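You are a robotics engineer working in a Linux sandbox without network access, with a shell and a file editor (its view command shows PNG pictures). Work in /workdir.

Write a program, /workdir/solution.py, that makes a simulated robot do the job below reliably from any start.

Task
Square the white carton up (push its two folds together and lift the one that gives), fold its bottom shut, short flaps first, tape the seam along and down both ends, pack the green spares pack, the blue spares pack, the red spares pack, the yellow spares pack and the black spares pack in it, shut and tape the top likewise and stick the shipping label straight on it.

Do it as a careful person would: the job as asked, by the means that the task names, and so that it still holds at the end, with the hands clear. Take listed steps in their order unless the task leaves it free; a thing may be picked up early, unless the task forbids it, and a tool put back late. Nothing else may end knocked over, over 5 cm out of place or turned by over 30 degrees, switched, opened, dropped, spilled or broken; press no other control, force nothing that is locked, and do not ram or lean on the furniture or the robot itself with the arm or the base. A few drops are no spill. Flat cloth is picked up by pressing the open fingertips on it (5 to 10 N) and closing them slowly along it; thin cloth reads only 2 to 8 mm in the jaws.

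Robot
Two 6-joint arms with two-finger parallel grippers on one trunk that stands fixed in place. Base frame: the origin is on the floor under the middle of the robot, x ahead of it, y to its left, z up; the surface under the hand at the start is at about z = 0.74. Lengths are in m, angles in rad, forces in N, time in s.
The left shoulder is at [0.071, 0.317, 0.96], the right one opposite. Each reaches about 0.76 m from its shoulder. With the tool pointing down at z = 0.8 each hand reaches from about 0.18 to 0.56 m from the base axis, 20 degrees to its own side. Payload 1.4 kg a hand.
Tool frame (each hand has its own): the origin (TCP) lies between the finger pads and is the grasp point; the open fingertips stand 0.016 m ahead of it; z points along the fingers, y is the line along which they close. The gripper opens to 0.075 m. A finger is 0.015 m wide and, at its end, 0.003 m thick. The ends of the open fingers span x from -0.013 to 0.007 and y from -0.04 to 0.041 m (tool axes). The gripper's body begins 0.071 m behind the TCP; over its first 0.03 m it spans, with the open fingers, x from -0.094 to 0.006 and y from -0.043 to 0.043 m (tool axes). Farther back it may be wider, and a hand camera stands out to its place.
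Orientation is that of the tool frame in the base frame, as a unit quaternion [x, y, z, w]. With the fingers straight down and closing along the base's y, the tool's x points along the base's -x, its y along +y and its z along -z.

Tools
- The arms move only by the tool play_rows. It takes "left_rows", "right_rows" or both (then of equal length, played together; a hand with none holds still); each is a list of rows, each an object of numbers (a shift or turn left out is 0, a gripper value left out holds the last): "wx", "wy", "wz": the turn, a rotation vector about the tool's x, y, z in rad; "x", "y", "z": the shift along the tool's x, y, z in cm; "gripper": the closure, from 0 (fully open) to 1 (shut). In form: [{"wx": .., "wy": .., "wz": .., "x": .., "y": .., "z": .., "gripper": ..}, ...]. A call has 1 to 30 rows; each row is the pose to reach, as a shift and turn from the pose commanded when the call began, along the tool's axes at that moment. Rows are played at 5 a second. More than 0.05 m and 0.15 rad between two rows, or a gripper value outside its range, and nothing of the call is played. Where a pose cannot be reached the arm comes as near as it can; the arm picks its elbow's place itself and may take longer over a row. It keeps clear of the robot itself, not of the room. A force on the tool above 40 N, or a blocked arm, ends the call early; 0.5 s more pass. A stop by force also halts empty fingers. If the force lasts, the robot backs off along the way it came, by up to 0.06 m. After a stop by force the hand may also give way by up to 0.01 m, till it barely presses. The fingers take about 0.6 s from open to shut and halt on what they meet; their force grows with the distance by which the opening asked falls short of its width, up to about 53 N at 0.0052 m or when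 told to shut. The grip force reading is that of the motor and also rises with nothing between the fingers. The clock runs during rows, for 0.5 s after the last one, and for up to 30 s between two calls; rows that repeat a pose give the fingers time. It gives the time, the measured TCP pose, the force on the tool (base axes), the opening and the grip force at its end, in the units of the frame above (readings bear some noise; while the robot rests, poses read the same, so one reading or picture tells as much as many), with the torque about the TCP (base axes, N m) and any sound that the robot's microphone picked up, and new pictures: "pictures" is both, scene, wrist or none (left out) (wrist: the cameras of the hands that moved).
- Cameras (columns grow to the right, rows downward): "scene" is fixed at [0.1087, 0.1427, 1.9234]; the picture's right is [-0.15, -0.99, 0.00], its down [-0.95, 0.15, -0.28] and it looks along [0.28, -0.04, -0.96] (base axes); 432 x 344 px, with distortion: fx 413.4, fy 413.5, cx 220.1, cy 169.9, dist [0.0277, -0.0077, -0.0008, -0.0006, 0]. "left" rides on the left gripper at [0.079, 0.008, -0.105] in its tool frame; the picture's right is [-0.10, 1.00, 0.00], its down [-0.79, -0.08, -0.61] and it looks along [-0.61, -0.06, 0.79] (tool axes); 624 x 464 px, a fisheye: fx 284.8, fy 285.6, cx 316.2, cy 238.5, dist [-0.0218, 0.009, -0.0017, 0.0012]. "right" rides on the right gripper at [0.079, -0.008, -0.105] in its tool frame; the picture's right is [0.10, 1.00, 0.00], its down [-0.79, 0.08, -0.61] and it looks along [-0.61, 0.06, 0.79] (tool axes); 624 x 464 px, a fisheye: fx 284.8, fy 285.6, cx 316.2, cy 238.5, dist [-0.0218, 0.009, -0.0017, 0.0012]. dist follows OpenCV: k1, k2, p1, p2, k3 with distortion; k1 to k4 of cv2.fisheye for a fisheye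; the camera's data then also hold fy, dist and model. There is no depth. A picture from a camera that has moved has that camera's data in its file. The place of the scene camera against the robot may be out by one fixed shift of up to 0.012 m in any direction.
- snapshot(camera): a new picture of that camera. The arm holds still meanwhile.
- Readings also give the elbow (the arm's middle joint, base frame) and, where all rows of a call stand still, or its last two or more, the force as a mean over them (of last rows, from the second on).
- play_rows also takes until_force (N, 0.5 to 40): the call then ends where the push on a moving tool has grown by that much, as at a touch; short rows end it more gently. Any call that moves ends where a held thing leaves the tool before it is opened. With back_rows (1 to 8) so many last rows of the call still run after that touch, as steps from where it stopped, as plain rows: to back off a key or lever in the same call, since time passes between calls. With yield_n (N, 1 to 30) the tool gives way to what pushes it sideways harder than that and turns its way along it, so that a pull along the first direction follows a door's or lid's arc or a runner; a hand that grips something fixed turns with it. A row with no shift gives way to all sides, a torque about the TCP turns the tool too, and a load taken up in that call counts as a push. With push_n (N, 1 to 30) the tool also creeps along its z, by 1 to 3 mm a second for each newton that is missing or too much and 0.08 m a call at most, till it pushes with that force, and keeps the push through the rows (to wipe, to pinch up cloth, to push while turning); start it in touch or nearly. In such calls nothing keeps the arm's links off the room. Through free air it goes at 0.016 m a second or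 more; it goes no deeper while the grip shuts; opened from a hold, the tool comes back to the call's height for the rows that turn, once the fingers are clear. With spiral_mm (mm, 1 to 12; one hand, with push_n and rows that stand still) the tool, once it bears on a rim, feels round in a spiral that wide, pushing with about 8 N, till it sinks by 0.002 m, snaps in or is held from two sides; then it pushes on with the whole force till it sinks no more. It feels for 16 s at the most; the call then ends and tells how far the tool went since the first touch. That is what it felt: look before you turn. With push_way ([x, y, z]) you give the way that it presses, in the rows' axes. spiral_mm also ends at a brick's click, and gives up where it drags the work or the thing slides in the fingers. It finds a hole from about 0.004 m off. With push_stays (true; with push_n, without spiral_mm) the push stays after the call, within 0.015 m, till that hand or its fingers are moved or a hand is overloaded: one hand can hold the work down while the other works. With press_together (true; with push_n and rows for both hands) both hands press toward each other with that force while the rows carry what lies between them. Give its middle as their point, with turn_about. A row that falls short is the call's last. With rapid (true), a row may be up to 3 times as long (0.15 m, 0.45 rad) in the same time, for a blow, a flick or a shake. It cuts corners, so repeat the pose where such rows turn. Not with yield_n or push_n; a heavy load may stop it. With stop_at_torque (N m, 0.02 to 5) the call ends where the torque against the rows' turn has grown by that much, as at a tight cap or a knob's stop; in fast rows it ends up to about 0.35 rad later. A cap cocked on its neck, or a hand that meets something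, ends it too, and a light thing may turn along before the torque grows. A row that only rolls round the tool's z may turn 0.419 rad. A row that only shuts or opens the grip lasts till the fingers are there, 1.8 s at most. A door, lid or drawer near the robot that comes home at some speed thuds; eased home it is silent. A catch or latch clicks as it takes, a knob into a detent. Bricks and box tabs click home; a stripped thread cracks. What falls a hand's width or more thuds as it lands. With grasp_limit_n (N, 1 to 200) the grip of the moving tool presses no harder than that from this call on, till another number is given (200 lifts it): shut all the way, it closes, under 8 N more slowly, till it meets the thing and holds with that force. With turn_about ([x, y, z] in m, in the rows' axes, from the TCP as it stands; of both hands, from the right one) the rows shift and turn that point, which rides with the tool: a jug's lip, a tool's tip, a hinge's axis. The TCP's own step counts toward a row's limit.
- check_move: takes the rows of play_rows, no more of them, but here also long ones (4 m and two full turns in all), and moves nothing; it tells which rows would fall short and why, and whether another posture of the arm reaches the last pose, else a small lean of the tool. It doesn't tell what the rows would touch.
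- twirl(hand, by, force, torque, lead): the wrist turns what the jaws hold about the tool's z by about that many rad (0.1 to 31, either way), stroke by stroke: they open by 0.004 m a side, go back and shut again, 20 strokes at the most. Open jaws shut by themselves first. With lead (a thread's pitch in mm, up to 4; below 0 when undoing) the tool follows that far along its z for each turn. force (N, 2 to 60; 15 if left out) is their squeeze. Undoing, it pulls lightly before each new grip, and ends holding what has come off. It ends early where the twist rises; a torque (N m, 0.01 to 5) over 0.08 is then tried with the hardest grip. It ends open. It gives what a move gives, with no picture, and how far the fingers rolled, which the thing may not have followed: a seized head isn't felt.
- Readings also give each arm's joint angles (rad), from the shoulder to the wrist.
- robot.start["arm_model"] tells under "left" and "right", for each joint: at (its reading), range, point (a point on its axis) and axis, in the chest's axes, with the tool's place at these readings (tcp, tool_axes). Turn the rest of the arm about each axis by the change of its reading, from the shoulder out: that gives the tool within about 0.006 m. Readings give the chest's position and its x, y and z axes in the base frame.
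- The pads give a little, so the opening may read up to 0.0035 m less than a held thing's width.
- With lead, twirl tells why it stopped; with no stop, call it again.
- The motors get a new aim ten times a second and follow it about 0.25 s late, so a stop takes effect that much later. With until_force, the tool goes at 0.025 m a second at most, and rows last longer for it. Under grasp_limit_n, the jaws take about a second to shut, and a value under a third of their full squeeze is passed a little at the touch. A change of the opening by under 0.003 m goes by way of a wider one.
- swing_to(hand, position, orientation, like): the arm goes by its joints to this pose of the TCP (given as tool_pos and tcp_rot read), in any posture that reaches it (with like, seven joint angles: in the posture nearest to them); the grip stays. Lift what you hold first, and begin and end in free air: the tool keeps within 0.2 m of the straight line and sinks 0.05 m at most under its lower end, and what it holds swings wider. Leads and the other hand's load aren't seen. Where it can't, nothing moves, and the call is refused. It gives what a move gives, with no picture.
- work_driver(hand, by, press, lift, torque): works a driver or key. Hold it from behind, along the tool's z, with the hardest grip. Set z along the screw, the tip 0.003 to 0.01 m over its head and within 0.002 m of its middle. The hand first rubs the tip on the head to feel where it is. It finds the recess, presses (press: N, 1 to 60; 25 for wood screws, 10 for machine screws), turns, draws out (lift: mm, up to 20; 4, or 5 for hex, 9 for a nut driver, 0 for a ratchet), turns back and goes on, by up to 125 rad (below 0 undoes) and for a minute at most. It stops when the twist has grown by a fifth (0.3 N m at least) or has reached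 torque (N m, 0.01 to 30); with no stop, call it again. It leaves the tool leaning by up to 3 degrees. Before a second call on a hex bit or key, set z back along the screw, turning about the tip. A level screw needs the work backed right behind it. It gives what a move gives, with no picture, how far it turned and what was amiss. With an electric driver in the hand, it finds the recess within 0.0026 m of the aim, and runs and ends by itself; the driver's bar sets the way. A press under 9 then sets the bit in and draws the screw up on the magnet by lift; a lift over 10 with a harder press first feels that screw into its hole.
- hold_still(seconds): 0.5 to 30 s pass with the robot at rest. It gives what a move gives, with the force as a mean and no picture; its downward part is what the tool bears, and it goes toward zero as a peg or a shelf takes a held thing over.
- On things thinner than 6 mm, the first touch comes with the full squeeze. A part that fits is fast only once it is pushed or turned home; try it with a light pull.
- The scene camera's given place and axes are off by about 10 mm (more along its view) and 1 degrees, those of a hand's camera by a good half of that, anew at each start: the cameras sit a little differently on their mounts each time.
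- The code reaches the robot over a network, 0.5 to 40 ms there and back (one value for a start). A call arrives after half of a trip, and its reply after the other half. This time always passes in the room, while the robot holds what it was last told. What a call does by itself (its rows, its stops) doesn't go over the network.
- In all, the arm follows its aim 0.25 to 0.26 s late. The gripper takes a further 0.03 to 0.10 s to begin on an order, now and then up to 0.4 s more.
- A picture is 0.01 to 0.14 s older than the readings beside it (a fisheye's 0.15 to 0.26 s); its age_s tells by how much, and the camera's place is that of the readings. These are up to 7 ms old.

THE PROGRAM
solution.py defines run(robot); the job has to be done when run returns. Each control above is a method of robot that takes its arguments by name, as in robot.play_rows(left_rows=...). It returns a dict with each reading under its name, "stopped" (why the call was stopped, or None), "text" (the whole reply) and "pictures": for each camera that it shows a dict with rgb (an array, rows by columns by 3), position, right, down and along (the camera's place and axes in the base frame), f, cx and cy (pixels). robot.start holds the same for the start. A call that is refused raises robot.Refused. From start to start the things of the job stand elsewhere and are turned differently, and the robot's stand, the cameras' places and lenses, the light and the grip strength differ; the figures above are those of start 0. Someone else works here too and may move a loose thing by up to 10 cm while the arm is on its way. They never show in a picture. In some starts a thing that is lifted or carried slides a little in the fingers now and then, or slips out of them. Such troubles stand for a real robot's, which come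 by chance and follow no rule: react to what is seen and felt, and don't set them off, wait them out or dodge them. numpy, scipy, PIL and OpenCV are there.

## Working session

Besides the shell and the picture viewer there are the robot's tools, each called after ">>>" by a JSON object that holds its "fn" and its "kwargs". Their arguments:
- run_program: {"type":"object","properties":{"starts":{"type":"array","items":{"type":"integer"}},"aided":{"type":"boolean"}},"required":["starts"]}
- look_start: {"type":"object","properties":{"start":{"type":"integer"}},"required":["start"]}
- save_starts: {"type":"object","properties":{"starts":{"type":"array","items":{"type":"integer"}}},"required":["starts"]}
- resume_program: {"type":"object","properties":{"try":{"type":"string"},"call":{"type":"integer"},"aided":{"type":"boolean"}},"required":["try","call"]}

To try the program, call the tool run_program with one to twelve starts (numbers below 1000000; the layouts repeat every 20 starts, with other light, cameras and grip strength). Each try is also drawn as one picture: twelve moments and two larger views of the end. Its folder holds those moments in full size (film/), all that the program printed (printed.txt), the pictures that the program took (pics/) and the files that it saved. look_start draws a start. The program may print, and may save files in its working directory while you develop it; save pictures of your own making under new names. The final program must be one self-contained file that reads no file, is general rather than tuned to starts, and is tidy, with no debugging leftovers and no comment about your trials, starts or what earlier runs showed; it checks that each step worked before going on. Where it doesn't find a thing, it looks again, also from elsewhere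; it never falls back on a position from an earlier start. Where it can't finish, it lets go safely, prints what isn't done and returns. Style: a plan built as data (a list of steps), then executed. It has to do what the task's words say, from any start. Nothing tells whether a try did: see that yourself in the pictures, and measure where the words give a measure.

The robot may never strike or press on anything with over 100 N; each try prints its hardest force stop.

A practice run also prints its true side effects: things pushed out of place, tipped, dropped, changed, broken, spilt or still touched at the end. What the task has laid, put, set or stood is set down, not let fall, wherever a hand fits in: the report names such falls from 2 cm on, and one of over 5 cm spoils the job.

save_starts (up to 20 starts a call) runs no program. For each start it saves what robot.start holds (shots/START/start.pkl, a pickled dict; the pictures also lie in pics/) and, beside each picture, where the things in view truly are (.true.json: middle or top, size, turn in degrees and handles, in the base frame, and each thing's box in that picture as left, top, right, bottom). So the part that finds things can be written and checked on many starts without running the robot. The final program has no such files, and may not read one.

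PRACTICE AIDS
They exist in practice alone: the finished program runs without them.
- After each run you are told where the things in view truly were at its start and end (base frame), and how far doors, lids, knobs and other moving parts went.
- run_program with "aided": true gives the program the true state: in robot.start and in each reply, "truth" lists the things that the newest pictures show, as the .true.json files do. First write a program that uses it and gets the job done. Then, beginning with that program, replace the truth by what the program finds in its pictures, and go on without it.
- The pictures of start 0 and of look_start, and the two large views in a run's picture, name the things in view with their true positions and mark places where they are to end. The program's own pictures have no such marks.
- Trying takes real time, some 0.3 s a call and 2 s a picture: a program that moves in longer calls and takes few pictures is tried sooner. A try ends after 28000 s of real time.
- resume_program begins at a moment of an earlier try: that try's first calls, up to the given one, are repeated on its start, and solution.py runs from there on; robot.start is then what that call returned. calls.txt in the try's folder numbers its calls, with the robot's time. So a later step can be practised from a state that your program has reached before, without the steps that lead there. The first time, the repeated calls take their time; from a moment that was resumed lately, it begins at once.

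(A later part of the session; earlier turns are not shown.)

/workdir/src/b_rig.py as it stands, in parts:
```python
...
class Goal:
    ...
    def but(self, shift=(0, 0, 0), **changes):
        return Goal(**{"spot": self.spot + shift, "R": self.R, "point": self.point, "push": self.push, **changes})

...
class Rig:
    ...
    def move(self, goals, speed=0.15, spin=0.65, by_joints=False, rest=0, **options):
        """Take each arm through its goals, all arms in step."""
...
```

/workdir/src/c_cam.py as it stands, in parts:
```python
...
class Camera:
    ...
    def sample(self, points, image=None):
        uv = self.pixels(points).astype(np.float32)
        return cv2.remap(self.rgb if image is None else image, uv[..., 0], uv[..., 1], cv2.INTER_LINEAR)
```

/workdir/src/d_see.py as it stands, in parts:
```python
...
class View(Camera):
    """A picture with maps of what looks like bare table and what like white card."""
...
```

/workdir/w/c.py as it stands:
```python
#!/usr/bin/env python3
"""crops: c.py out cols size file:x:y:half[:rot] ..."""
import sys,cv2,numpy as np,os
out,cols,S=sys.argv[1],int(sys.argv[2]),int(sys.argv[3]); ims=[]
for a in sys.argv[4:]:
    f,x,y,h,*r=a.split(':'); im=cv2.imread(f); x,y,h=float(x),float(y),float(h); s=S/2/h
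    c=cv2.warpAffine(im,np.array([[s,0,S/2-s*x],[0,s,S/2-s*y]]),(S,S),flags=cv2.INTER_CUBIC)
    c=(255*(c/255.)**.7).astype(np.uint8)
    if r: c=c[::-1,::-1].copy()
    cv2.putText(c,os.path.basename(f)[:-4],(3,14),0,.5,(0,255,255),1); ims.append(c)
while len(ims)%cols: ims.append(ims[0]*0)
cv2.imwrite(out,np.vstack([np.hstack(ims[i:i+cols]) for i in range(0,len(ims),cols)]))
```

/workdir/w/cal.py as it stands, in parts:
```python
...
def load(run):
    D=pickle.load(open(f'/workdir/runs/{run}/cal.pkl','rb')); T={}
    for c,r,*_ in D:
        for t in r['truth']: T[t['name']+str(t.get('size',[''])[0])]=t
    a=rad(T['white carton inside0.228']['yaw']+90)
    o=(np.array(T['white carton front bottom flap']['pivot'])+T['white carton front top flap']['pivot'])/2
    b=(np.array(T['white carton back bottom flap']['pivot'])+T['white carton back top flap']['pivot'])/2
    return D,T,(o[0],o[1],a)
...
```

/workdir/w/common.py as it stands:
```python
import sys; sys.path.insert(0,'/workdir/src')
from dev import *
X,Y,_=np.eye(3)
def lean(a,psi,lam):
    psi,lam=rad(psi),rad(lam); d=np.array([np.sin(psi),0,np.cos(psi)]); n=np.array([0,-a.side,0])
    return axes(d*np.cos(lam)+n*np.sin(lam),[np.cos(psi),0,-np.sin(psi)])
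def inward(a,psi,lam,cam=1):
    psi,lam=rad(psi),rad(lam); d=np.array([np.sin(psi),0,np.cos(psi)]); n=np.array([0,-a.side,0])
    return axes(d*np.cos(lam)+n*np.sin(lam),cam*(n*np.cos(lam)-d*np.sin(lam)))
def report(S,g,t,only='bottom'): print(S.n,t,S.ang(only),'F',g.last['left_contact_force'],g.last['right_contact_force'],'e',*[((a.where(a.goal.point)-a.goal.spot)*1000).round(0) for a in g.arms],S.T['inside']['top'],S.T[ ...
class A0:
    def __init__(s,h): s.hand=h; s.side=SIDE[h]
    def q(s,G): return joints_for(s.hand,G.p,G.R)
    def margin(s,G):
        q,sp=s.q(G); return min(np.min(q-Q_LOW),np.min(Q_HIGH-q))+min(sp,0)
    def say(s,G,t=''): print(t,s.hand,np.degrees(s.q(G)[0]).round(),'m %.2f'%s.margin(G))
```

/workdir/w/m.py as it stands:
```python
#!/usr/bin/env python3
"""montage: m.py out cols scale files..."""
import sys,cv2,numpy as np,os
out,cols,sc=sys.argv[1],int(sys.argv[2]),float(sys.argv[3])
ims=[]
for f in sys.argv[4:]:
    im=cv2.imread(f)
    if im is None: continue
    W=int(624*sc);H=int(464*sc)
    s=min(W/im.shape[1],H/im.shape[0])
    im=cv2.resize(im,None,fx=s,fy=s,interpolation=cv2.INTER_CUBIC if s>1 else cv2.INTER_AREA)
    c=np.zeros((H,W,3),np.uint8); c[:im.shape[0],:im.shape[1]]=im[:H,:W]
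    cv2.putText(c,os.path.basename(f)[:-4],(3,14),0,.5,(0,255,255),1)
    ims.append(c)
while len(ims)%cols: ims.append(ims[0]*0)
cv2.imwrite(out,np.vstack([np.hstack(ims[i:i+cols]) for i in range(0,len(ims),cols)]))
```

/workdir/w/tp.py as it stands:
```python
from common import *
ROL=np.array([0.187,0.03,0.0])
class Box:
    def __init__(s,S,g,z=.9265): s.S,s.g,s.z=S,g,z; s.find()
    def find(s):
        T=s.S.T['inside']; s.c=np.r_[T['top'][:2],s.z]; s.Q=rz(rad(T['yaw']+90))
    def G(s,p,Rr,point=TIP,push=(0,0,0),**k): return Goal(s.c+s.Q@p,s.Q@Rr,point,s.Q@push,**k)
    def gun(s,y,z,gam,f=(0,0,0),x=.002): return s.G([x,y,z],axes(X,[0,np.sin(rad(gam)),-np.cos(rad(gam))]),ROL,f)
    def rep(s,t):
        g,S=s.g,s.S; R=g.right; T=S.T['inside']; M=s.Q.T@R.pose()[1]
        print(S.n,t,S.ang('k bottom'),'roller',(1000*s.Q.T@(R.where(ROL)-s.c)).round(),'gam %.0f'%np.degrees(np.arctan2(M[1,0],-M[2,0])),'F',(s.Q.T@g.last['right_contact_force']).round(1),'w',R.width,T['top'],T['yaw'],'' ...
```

```bash
cd /workdir; d=runs/047_start0; ls $d/pics | grep png; a=($(ls $d/pics/*left.png)); python3 w/m.py w/a.png 2 1.2 ${a[0]} ${a[1]}
```

```text
179_scene.png
190_left.png
191_scene.png
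197_left.png
198_scene.png
```

View /workdir/w/a.png

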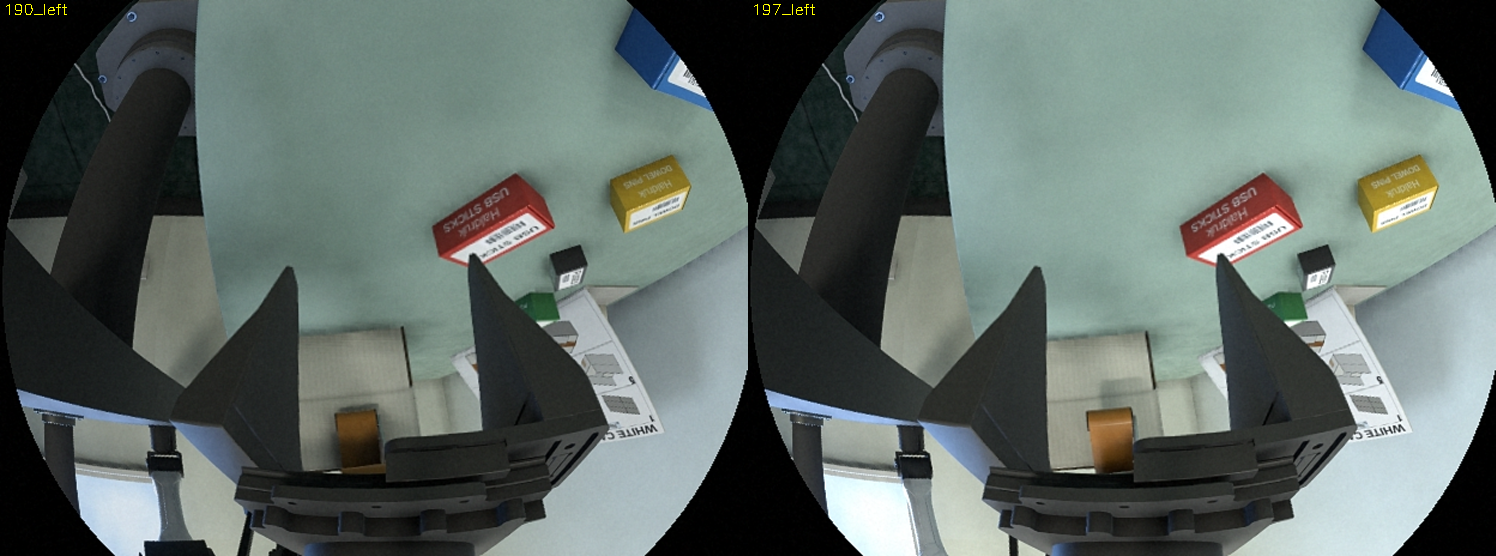

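```bash
cd /workdir; cat > solution.py <<'E'
import sys; sys.path.insert(0,'/workdir/w')
from tp import *
@session
def run(S,g):
    L,R=g.arms; B=Box(S,g); gun,rep=B.gun,B.rep
    g.move({R:[R.goal.but(UP*.12),gun(-.25,.06,0)]}); rep('away')
    g.move({L:B.G([0,.2,-.03],inward(L,180,15,-1))},by_joints=True,rest=2); g.snap('left')
    g.move({L:B.G([-.1,.2,-.03],rz(.8)@inward(L,180,15,-1))},by_joints=True,rest=2); g.snap('left','scene')
E
python3 w/dry.py 047_start0 158
```

```text
  #162 heard snap
real 0
sim seconds 11
```

>>> {"fn": "resume_program", "kwargs": {"try": "047_start0", "call": 158, "aided": true}}

```text
start 0: the program ran to its end; ended at 246 s after 6 calls; force stops 0; side effects: ship gun is still touched; picture: runs/048_start0/film.png
truly, at the start (base frame, m): white carton middle [0.366, 0.153, 0.742], turned -73.0 degrees; spares pack middle [0.649, 0.178, 0.76], turned 89.0 degrees; white carton inside top [0.323, 0.14, 0.828], turned -73.0 degrees; spares pack middle [0.455, 0.547, 0.756], turned 20.0 degrees; spares pack middle [0.442, 0.365, 0.753], turned -110.0 degrees; spares pack middle [0.551, 0.447, 0.755], turned -124.0 degrees; spares pack middle [0.594, 0.312, 0.752], turned -43.0 degrees; shipping label middle [0.622, -0.415, 0.815], turned -126.0 degrees; white carton back bottom flap middle [0.324, -0.037, 0.752], turned to 0.0 degrees (shut 90.0, open 0.0); white carton back wall middle [0.414, -0.01, 0.752], turned to 178.0 degrees (shut 90.0, open 0.0); white carton front bottom flap middle [0.276, 0.126, 0.742], turned to 0.0 degrees (shut 90.0, open 0.0); white carton left bottom flap middle [0.269, 0.161, 0.749], turned to 0.0 degrees (shut 90.0, open 0.0); white carton back top flap middle [0.504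, 0.017, 0.752], turned to 0.0 degrees (shut 90.0, open 0.0); white carton left wall middle [0.356, 0.187, 0.749], turned to 2.0 degrees (shut 90.0, open 0.0); white carton front top flap middle [0.456, 0.18, 0.742], turned to 0.0 degrees (shut 90.0, open 0.0); red tape gun middle [0.463, -0.256, 0.769], turned 2.0 degrees
truly, at the end (base frame, m): white carton middle [0.365, -0.086, 0.876], turned -73.0 degrees; spares pack middle [0.649, 0.178, 0.76], turned 89.0 degrees; white carton inside top [0.448, -0.06, 0.921], turned -73.0 degrees; spares pack middle [0.455, 0.547, 0.756], turned 20.0 degrees; spares pack middle [0.442, 0.365, 0.753], turned -110.0 degrees; spares pack middle [0.551, 0.447, 0.755], turned -124.0 degrees; spares pack middle [0.594, 0.312, 0.752], turned -43.0 degrees; shipping label middle [0.622, -0.415, 0.815], turned -126.0 degrees; red tape gun middle [0.536, -0.343, 1.122], turned 122.0 degrees; white carton left wall middle [0.412, 0.054, 0.876], turned to 87.9 degrees (shut 90.0, open 0.0); white carton left bottom flap middle [0.424, 0.012, 0.923], turned to 90.0 degrees (shut 90.0, open 0.0); white carton left top flap middle [0.412, 0.054, 0.787], turned to -0.0 degrees (shut 90.0, open 0.0); white carton front bottom flap middle [0.406, -0.073, 0.927], turned to 90.2 degrees (shut 90.0, open 0.0); white carton front top flap middle [0.365, -0.086, 0.783], turned to -0.3 degrees (shut 90.0, open 0.0); white carton back bottom flap middle [0.491, -0.052, 0.927], turned to 90.2 degrees (shut 90.0, open 0.0); white carton back wall middle [0.532, -0.039, 0.876], turned to 92.1 degrees (shut 90.0, open 0.0)
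truly, parts that move: white carton back bottom flap turns from 90 (shut) to 0 (open) degrees: 0 at the start, 0 to 90.3 on the way, 90.2 at the end; white carton back wall turns from 90 (shut) to 0 (open) degrees: 178 at the start, 92.1 to 178 on the way, 92.1 at the end; white carton front bottom flap turns from 90 (shut) to 0 (open) degrees: 0 at the start, 0 to 90.3 on the way, 90.2 at the end; white carton left bottom flap turns from 90 (shut) to 0 (open) degrees: 0 at the start, 0 to 90 on the way, 90 at the end; white carton back top flap turns from 90 (shut) to 0 (open) degrees: 0 at the start, 0 to 0 on the way, 0 at the end; white carton left wall turns from 90 (shut) to 0 (open) degrees: 2 at the start, 2 to 87.9 on the way, 87.9 at the end; white carton front top flap turns from 90 (shut) to 0 (open) degrees: 0 at the start, -0.3 to 0 on the way, -0.3 at the end; white carton right bottom flap turns from 90 (shut) to 0 (open) degrees: 90 at the start, 90 to 90 on the way, 90 at the end
157 away  bbf=90 lw=88 rw=88 roller [  -1. -252.   55.] gam 1 F [-3.6  2.  -6.1] w 0.0218 [0.448, -0.06, 0.921] -73.0 
real 16
```

```bash
cd /workdir; d=runs/048_start0; a=($(ls $d/pics/*left.png)); python3 w/c.py w/a.png 2 600 ${a[0]}:316:240:170:1 ${a[1]}:316:240:170:1
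```

```text
(no output)
```

View /workdir/w/a.png

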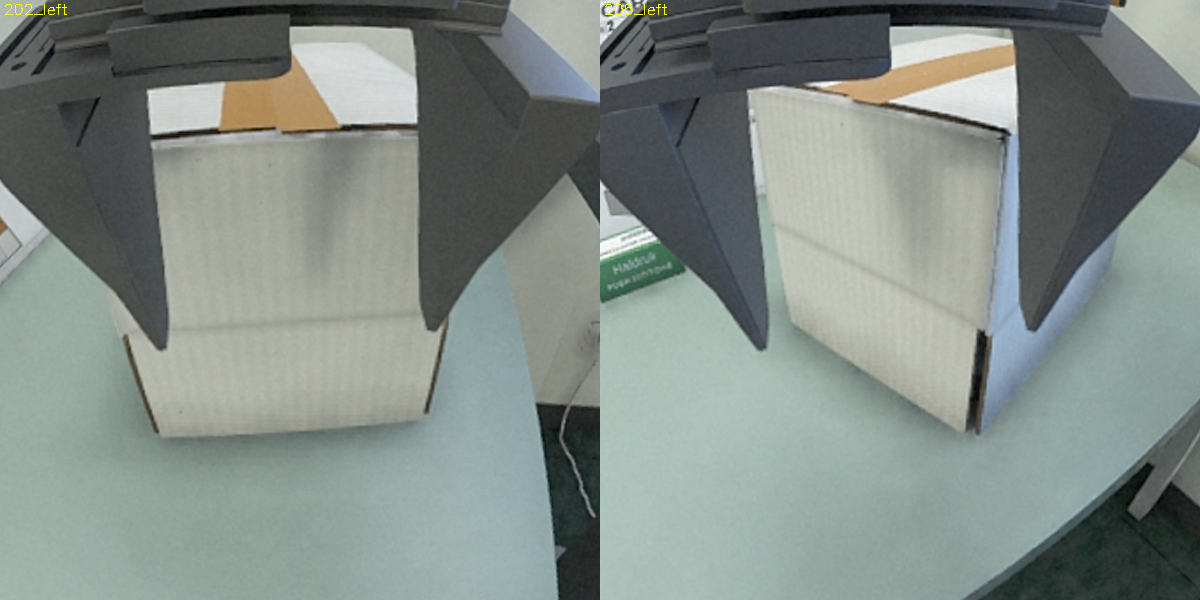

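View /workdir/w/all.png

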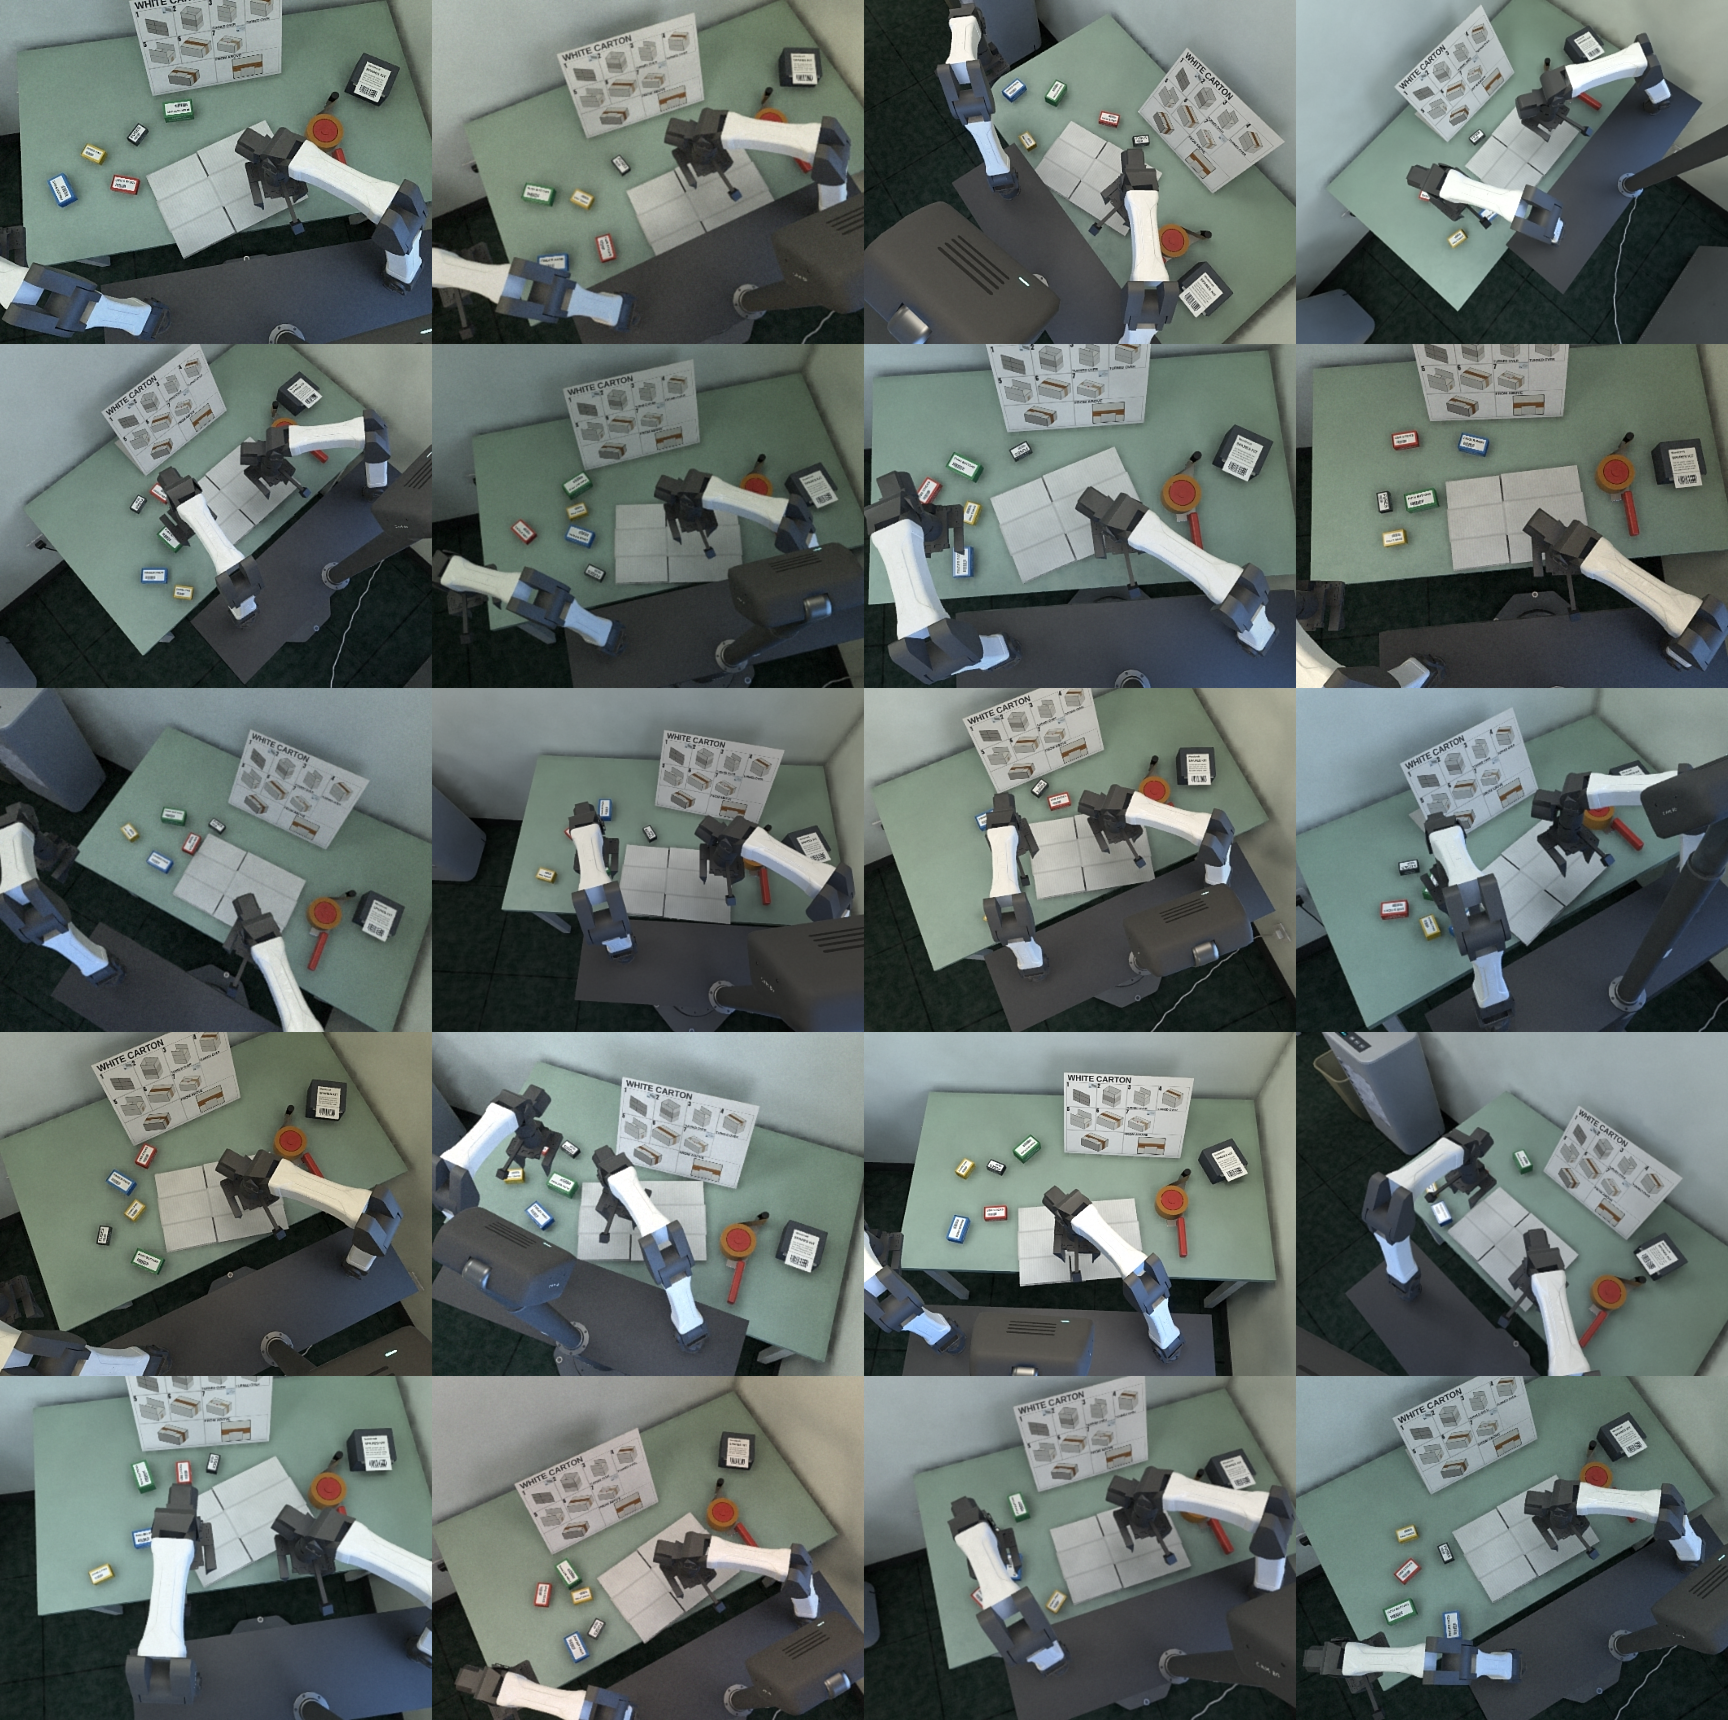

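```bash
cd /workdir; cat w/tab.py w/ortho.py; python3 w/tab.py | cut -c1-220; cat w/exp_turn.py; cat runs/022_start0/solution.py
```

```text
import json,pickle,numpy as np
for i in range(20):
    T={}
    for c in ['scene','left','right']:
        for t in json.load(open(f'shots/{i}/pics/000_{c}.true.json'))['things']:
            T[(t['name'],tuple(t.get('size',[])))]=t
    s=pickle.load(open(f'shots/{i}/start.pkl','rb'))
    o=f'{i:2d} cam {s["pictures"]["scene"]["position"].round(2)} '
    for (n,sz),t in sorted(T.items()):
        if n in('white carton','red tape gun','shipping label'): o+=f' {n.split()[-1]} {t["centre"]} {t["yaw"]}'+(str(sz) if i<1 or n=='white carton' else '')
    print(o)
    print('     ',[(t['centre'][:2],t['yaw']) for (n,sz),t in sorted(T.items()) if n=='spares pack'], set(sz for (n,sz) in T if n=='spares pack') if i<3 else '')
    if i<3: print([n for n,_ in T])
import sys; sys.path.insert(0,'/workdir/src')
from c_cam import *
import pickle
ims=[]
for i in range(20):
    c=Camera(pickle.load(open(f'/workdir/shots/{i}/start.pkl','rb'))['pictures']['scene'])
    X,Y=np.meshgrid(np.arange(0.95,0.05,-1/300),np.arange(0.8,-0.7,-1/300),indexing='ij')
    im=c.sample(np.dstack([X,Y,X*0+0.745]))[...,::-1].copy()
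    for x in np.arange(0.1,0.95,0.1):
        for y in np.arange(-0.6,0.8,0.1): cv2.circle(im,(round((0.8-y)*300),round((0.95-x)*300)),2 if abs(y)<.01 or abs(x-.3)<.01 else 1,(0,0,255),-1)
    cv2.putText(im,str(i),(3,18),0,.6,(0,255,255),2)
    ims.append(im)
cv2.imwrite('/workdir/w/a.png',np.vstack([np.hstack(ims[r*4:r*4+4]) for r in range(5)]))
 0 cam [0.11 0.14 1.92]  gun [0.463, -0.256, 0.769] 2.0(0.307, 0.125, 0.058) label [0.622, -0.415, 0.815] -126.0(0.076, 0.114, 0.0) carton [0.366, 0.153, 0.742] -73.0(0.24, 0.101, 0.004)
      [([0.594, 0.312], -43.0), ([0.551, 0.447], -124.0), ([0.442, 0.365], -110.0), ([0.455, 0.547], 20.0), ([0.649, 0.178], 89.0)] {(0.06, 0.036, 0.024), (0.085, 0.05, 0.032), (0.075, 0.045, 0.026), (0.062, 0.04, 0.03),
['white carton', 'spares pack', 'white carton inside', 'spares pack', 'spares pack', 'spares pack', 'spares pack', 'shipping label', 'white carton back bottom flap', 'white carton back wall', 'white carton front bottom f
 1 cam [0.03 0.24 1.95]  label [0.52, -0.534, 0.815] -117.0 carton [0.266, 0.048, 0.742] -90.0(0.24, 0.101, 0.004)
      [([0.485, 0.146], -167.0), ([0.43, 0.3], 39.0), ([0.261, 0.292], 172.0), ([0.283, 0.449], -109.0), ([0.5, 0.417], -126.0)] {(0.06, 0.036, 0.024), (0.085, 0.05, 0.032), (0.075, 0.045, 0.026), (0.062, 0.04, 0.03), (0
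['white carton', 'spares pack', 'white carton inside', 'spares pack', 'spares pack', 'spares pack', 'spares pack', 'shipping label', 'white carton back wall', 'white carton left wall', 'white carton back top flap', 'whit
 2 cam [ 0.09 -0.06  1.84]  gun [0.363, -0.156, 0.769] 2.0 label [0.352, -0.317, 0.815] -89.0 carton [0.315, 0.277, 0.742] -70.0(0.24, 0.101, 0.004)
      [([0.564, 0.203], -30.0), ([0.214, 0.456], 88.0), ([0.522, 0.347], 129.0), ([0.294, 0.673], 10.0), ([0.421, 0.562], -155.0)] {(0.06, 0.036, 0.024), (0.085, 0.05, 0.032), (0.075, 0.045, 0.026), (0.062, 0.04, 0.03), 
['white carton', 'spares pack', 'white carton inside', 'spares pack', 'spares pack', 'spares pack', 'spares pack', 'shipping label', 'white carton back bottom flap', 'white carton back wall', 'red tape gun', 'white carto
 3 cam [0.16 0.39 1.82]  label [0.406, -0.4, 0.815] -109.0 carton [0.352, 0.189, 0.742] -90.0(0.24, 0.101, 0.004)
      [([0.526, 0.184], -98.0), ([0.318, 0.532], 76.0), ([0.508, 0.479], 25.0), ([0.284, 0.377], 81.0), ([0.381, 0.397], -114.0)] 
 4 cam [0.04 0.41 2.12]  gun [0.413, -0.306, 0.769] 2.0 label [0.505, -0.455, 0.815] -90.0
      [([0.615, 0.298], 109.0), ([0.26, 0.388], -140.0), ([0.589, 0.209], 11.0), ([0.371, 0.424], -133.0), ([0.431, 0.296], -175.0)] 
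 5 cam [-0.11  0.23  2.16]  label [0.392, -0.433, 0.815] -80.0 carton [0.36, 0.13, 0.742] -102.0(0.24, 0.101, 0.004)
      [([0.298, 0.328], 51.0), ([0.517, 0.347], 99.0), ([0.487, 0.529], 34.0), ([0.429, 0.353], 57.0), ([0.611, 0.331], 113.0)] 
 6 cam [0.22 0.1  1.9 ]  gun [0.413, -0.206, 0.769] 2.0 label [0.532, -0.37, 0.815] -121.0 carton [0.393, 0.21, 0.742] -71.0(0.24, 0.101, 0.004)
      [([0.621, 0.265], 116.0), ([0.441, 0.417], 158.0), ([0.515, 0.544], -34.0), ([0.3, 0.443], -1.0), ([0.58, 0.432], -120.0)] 
 7 cam [0.23 0.07 1.88]  gun [0.513, -0.256, 0.769] 2.0 label [0.538, -0.437, 0.815] -89.0
      [([0.531, 0.447], -174.0), ([0.418, 0.417], 96.0), ([0.721, 0.377], -85.0), ([0.687, 0.169], -109.0), ([0.524, 0.335], -82.0)] 
 8 cam [0.22 0.01 1.87]  gun [0.513, -0.206, 0.769] 2.0 label [0.605, -0.355, 0.815] -90.0
      [([0.674, 0.292], -99.0), ([0.49, 0.57], 68.0), ([0.563, 0.341], -177.0), ([0.443, 0.406], -91.0), ([0.627, 0.457], -72.0)] 
 9 cam [-0.04  0.2   1.87]  gun [0.413, -0.156, 0.769] 2.0 label [0.465, -0.347, 0.815] -70.0 carton [0.338, 0.228, 0.742] -93.0(0.24, 0.101, 0.004)
      [([0.528, 0.251], 32.0), ([0.331, 0.624], 76.0), ([0.527, 0.545], 138.0), ([0.623, 0.438], 4.0), ([0.358, 0.436], 116.0)] 
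10 cam [-0.    0.16  2.17]  gun [0.413, -0.306, 0.769] 2.0 label [0.45, -0.461, 0.815] -114.0
      [([0.641, 0.06], 118.0), ([0.275, 0.375], 42.0), ([0.566, 0.017], -98.0), ([0.606, 0.267], -89.0), ([0.359, 0.288], -14.0)] 
11 cam [-0.22  0.43  1.96]  label [0.52, -0.524, 0.815] -98.0 carton [0.387, 0.027, 0.742] -76.0(0.24, 0.101, 0.004)
      [([0.635, 0.281], 71.0), ([0.413, 0.315], 174.0), ([0.519, 0.378], 66.0), ([0.365, 0.226], -71.0), ([0.528, 0.239], -45.0)] 
12 cam [0.15 0.08 1.92]  label [0.563, -0.516, 0.815] -123.0 carton [0.443, 0.034, 0.742] -104.0(0.24, 0.101, 0.004)
      [([0.475, 0.342], -31.0), ([0.508, 0.221], -60.0), ([0.673, 0.117], -49.0), ([0.618, 0.227], -146.0), ([0.336, 0.244], -137.0)] 
13 cam [-0.12 -0.27  2.14]  label [0.424, -0.53, 0.815] -91.0 carton [0.348, 0.044, 0.742] -70.0(0.24, 0.101, 0.004)
      [([0.534, 0.289], 71.0), ([0.374, 0.421], 114.0), ([0.511, 0.389], 78.0), ([0.274, 0.279], -115.0), ([0.398, 0.254], 84.0)] 
14 cam [-0.07 -0.08  2.22]  label [0.682, -0.541, 0.815] -65.0 carton [0.401, 0.047, 0.742] -83.0(0.24, 0.101, 0.004)
      [([0.674, 0.271], 68.0), ([0.663, 0.379], -27.0), ([0.497, 0.253], -84.0), ([0.435, 0.371], 169.0), ([0.748, 0.166], 138.0)] 
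15 cam [ 0.14 -0.06  1.82]  gun [0.463, -0.156, 0.769] 2.0 label [0.694, -0.191, 0.815] -110.0
      [([0.44, 0.543], 7.0), ([0.351, 0.591], -114.0), ([0.536, 0.522], 97.0), ([0.31, 0.481], -108.0), ([0.693, 0.422], 67.0)] 
16 cam [0.16 0.21 1.85]  gun [0.513, -0.206, 0.769] 2.0 label [0.635, -0.356, 0.815] -96.0
      [([0.704, 0.141], 159.0), ([0.391, 0.522], -72.0), ([0.682, 0.24], -3.0), ([0.485, 0.375], -86.0), ([0.686, 0.369], 11.0)] 
17 cam [0.05 0.26 2.23]  label [0.667, -0.457, 0.815] -125.0 carton [0.391, 0.057, 0.742] -82.0(0.24, 0.101, 0.004)
      [([0.353, 0.268], 124.0), ([0.471, 0.262], 79.0), ([0.537, 0.373], 146.0), ([0.33, 0.349], 180.0), ([0.561, 0.27], 7.0)] 
18 cam [0.03 0.22 1.82]  label [0.455, -0.455, 0.815] -90.0 carton [0.35, 0.09, 0.742] -90.0(0.24, 0.101, 0.004)
      [([0.516, 0.392], -65.0), ([0.238, 0.257], -50.0), ([0.32, 0.471], -152.0), ([0.391, 0.357], 162.0), ([0.594, 0.286], 3.0)] 
19 cam [0.06 0.33 2.18]  label [0.505, -0.405, 0.815] -90.0 carton [0.4, 0.14, 0.742] -90.0(0.24, 0.101, 0.004)
      [([0.48, 0.308], 174.0), ([0.598, 0.386], 80.0), ([0.488, 0.441], -74.0), ([0.264, 0.4], -23.0), ([0.382, 0.518], -97.0)] 
import sys; sys.path.insert(0,'/workdir/src')
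from dev import *
def inward(a,psi,lam,cam=1):
    psi,lam=rad(psi),rad(lam); d=np.array([np.sin(psi),0,np.cos(psi)]); n=np.array([0,-a.side,0])
    return axes(d*np.cos(lam)+n*np.sin(lam),cam*(n*np.cos(lam)-d*np.sin(lam)))
@session
def run(S,g):
    L,R=g.arms; Y=np.array([0,1.,0])
    g.snap('scene'); c=np.array(S.T['right wall']['centre'])+Y*.122; print(c)
    def rep(t): print(S.n,t,S.ang('bottom'),'F',g.last['left_contact_force'],g.last['right_contact_force'],'e',*[((a.where(a.goal.point)-a.goal.spot)*1000).round(0) for a in g.arms])
    def clamp(a,c,al,d=0,f=0,**k): return tip(c+Y*a.side*(.125+d),inward(a,117+al,55),push=-Y*a.side*f,**k)
    g.move({a:clamp(a,c+UP*.08,0,.06,grip=.2) for a in g.arms},by_joints=True)
    g.move({a:[clamp(a,c,0,.03)] for a in g.arms})
    g.move({a:[clamp(a,c,0),clamp(a,c,0,0,7)] for a in g.arms},speed=.04); g.snap('scene'); rep('clamp')
    at=lambda al,h:np.array([.44,0,.74+h+.089*np.cos(rad(al))+.1355*np.sin(rad(al))])
    g.move({a:[clamp(a,at(al,.015),al,0,7) for al in range(0,91,15)] for a in g.arms},speed=.1,spin=.45); g.snap('scene'); rep('turned'); S.show('right wall','left wall','back wall','white carton')
    g.move({a:[clamp(a,at(90,0),90,0,7),clamp(a,at(90,0),90,.03)] for a in g.arms},speed=.04); g.snap('scene'); rep('set'); S.show('right wall','left wall','back wall','white carton','inside')
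    c=at(90,0)
    def flap(a,al,f=0,d=0,**k):
        u=-Y*a.side*np.sin(rad(al))+UP*np.cos(rad(al)); n=Y*a.side*np.cos(rad(al))+UP*np.sin(rad(al))
        return tip(c+Y*a.side*.122+UP*.047+u*.06+n*(.004+d),inward(a,np.interp(al,[0,70],[150,175]),np.interp(al,[0,120],[52,32]),-1),push=-n*f,**k)
    g.move({a:clamp(a,c+UP*.07,60,.12,grip=1) for a in g.arms})
    g.move({a:flap(a,0,d=.1) for a in g.arms},by_joints=True); g.move({a:flap(a,0,d=.015) for a in g.arms}); g.snap('scene','left','right'); rep('ready')
    for al in [15,30,45,60,75,90,105,120,132]:
        g.move({a:flap(a,al,2) for a in g.arms},speed=.05); rep(al)
    g.snap('scene','left'); S.hold_still(seconds=15)
    for al in [115,100,85,70,55,40]:
        g.move({a:flap(a,al) for a in g.arms},speed=.04); rep(al)
    g.snap('scene','left')
import sys; sys.path.insert(0,'/workdir/src')
from dev import *
@session
def run(S,g):
    L,R=g.arms
    g.swing(R,Goal([.36,-.27,.9],DOWN)); g.swing(L,Goal([.3,.42,.93],DOWN))
    h=Goal([0.371+.03,-0.277+.001,0.769],rz(rad(2))@DOWN)
    g.move({R:[h.but(UP*.06),h]},speed=.1); g.grip(1,R)
    R.load=(3.8,np.array([-.085,0,0])); a=rad(-75); h2=Goal([0.29,-0.33,0.769],rz(a)@DOWN)
    g.move({R:[h.but(UP*.03),h2.but(UP*.03),h2]},speed=.1); R.load=None; g.grip(0,R); g.move({R:h2.but(UP*.1)})
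    Q=rz(rad(17)); F=np.array([.366,.153,.74])+Q@[0,.12,0]
    def left(F,Q,tilt,d=0,h=0,f=(0,0,0),**k): return Goal(F+Q@[0,.004+d,.002+h],Q@rx(rad(-tilt))@DOWN,TIP,Q@f,**k)
    def right(F,Q,a,tilt,f=(0,0,0),d=0,h=0,**k): return Goal(F+Q@[0,-.24-.17*np.cos(rad(a))-d,.004+.17*np.sin(rad(a))+h],Q@rx(rad(tilt))@DOWN,[0,-.002,.008],Q@f,**k)
    def rep(t): print(S.n,t,S.ang('wall'),S.T['back wall']['pivot'],'F',g.last['left_contact_force'],g.last['right_contact_force'],'e',((L.where()-L.goal.spot)*1000).round(0),((R.where(R.goal.point)-R.goal.spot)*1000).round(0))
    g.move({L:left(F,Q,25,.006,.05,grip=1),R:right(F,Q,2,45,d=.025,h=.05,grip=.72)},by_joints=True)
    g.move({L:left(F,Q,25,.006),R:right(F,Q,2,45,d=.025,h=.006)},speed=.05); g.snap('right','scene'); rep('down')
    g.move({L:left(F,Q,25,f=[0,-2,-4]),R:right(F,Q,2,45,[0,2,0],h=.006)},speed=.03); g.snap('right','left','scene'); rep('in')
    for a,f in[(8,14),(15,16),(25,14),(40,9),(60,6),(80,4),(95,4)]:
        u=unit([0,.24+.17*np.cos(rad(a)),-.17*np.sin(rad(a))])
        g.move({L:left(F,Q,np.interp(a,[25,95],[25,48]),f=[0,-f*u[1],-3]),R:right(F,Q,a,45,u*f)},speed=.05); rep(a)
        if a in(15,95): g.snap('right','scene')
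    F=np.array([.42,.11,.74]); Q=rz(0)
    g.move({L:L.goal.but(UP*.004,push=L.goal.push*[1,1,0])})
    g.move({L:left(F,Q,48,h=.004,f=[0,-f*u[1],0]),R:right(F,Q,a,45,u*f)},speed=.06); rep('slid')
    g.move({R:right(F,Q,100,35,[0,3,-8])},speed=.05); rep(100); g.snap('right','scene')
    g.move({L:[L.goal.but([0,.05,.05]),Goal([.33,.42,.93],DOWN)]}); g.snap('scene'); rep('left away')
    for a in[115,130,145,160]:
        g.move({R:right(F,Q,a,85-a/2,[0,2,-8])},speed=.06); rep(a)
    g.snap('right','scene')
    for a in[145,130,115,100,85]:
        g.move({R:right(F,Q,a,85-a/2,h=.005)},speed=.08); rep(a)
    g.move({R:R.goal.but([0,-.08,.03])},speed=.05); g.snap('scene'); rep('free')
```

```bash
cd /workdir; cat > w/t.py <<'E'
import sys; sys.path.insert(0,'/workdir/src')
from d_see import *
import pickle
ims=[]
for i in (0,1,2,7,10,12,13,14,15,17,9,5):
    c=View(pickle.load(open(f'/workdir/shots/{i}/start.pkl','rb'))['pictures']['scene'])
    X,Y=np.meshgrid(np.arange(0.95,0.05,-1/280),np.arange(0.8,-0.7,-1/280),indexing='ij')
    im=c.sample(np.dstack([X,Y,X*0+0.74]))[...,::-1].copy()
    for x in np.arange(0.1,0.95,0.1):
        for y in np.arange(-0.6,0.8,0.1): cv2.circle(im,(round((0.8-y)*280),round((0.95-x)*280)),2 if abs(y)<.01 or abs(x-.5)<.01 else 1,(0,0,255),-1)
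    cv2.putText(im,str(i),(3,18),0,.6,(0,255,255),2)
    ims.append(im)
cv2.imwrite('/workdir/w/a.png',np.vstack([np.hstack(ims[r*4:r*4+4]) for r in range(3)]))
E
python3 w/t.py
```

```text
(no output)
```

View /workdir/w/a.png

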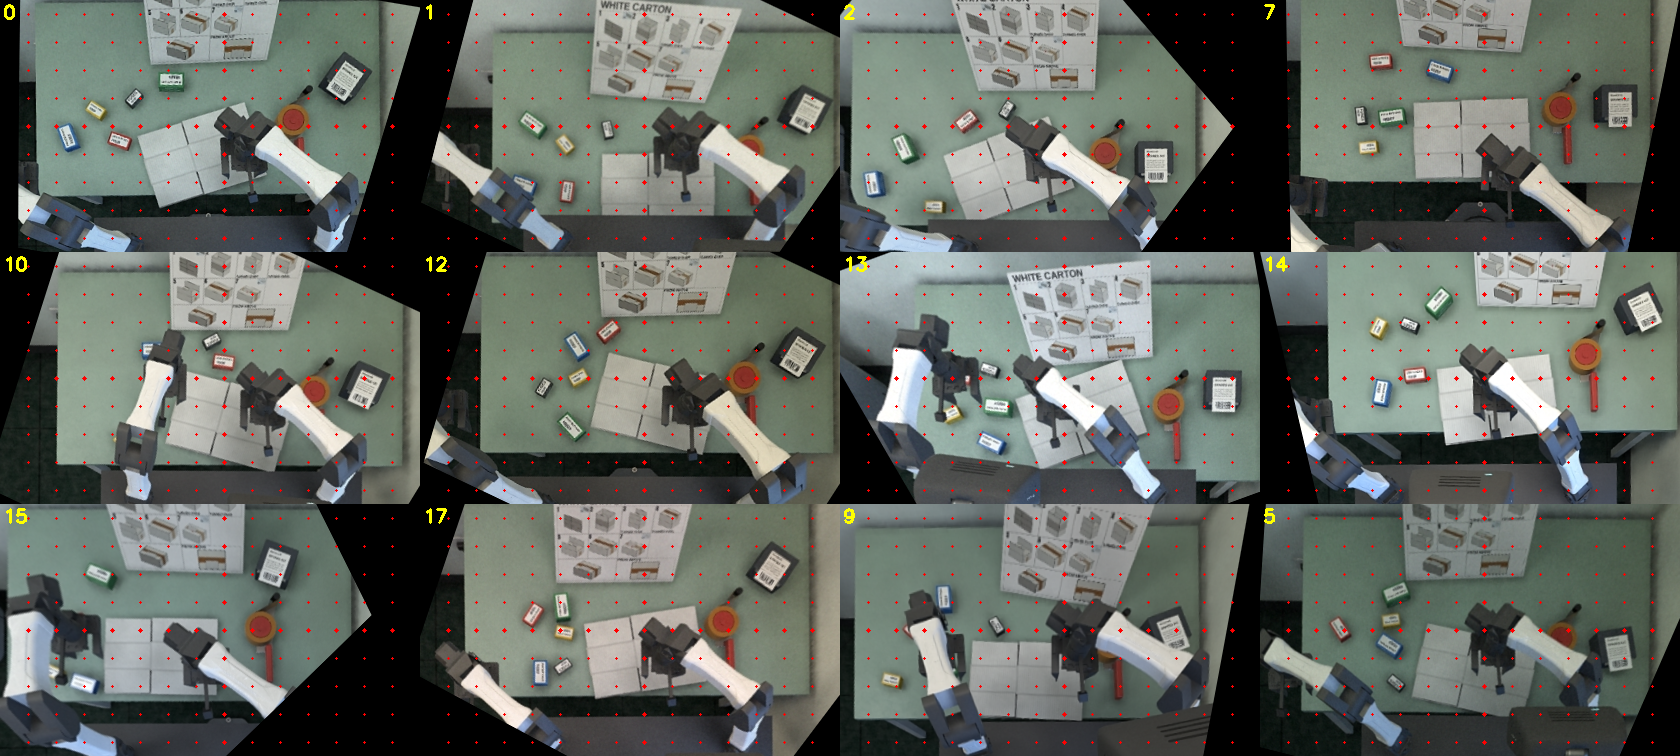

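```bash
cd /workdir; cat > solution.py <<'E'
import sys; sys.path.insert(0,'/workdir/w')
from tp import *
@session
def run(S,g):
    L,R=g.arms; B=Box(S,g); gun,rep=B.gun,B.rep
    y=-.06
    for f in (1,1.5,2,2.5,3):
        g.move({R:gun(y,.014,15,-f*UP)},speed=.03); y+=.016
        g.move({R:gun(y,.014,15,-f*UP)},speed=.03); rep(f'f={f}')
    for gam in (35,42,47,52,57,62,68,75):
        g.move({R:gun(y,.014,gam,-4*UP)},speed=.05); rep(f'tilt {gam}')
        if 'snap' in g.last.get('heard',''): break
    g.snap('left')
    for h in (.02,.03,.04,.06):
        g.move({R:gun(y,h,gam)},speed=.03); rep(f'lift {h}')
    g.snap('left','scene')
E
python3 w/dry.py 046_start0 134
```

```text
  #158 heard rip
real 0
sim seconds 21
(11, 'right') 0.01 [  5.  18. 154. -87. -10.  76.] [ 0.442 -0.011  0.941]
(15, 'right') 0.04 [  5.  16. 154. -85. -10.  76.] [ 0.442 -0.011  0.947]
```

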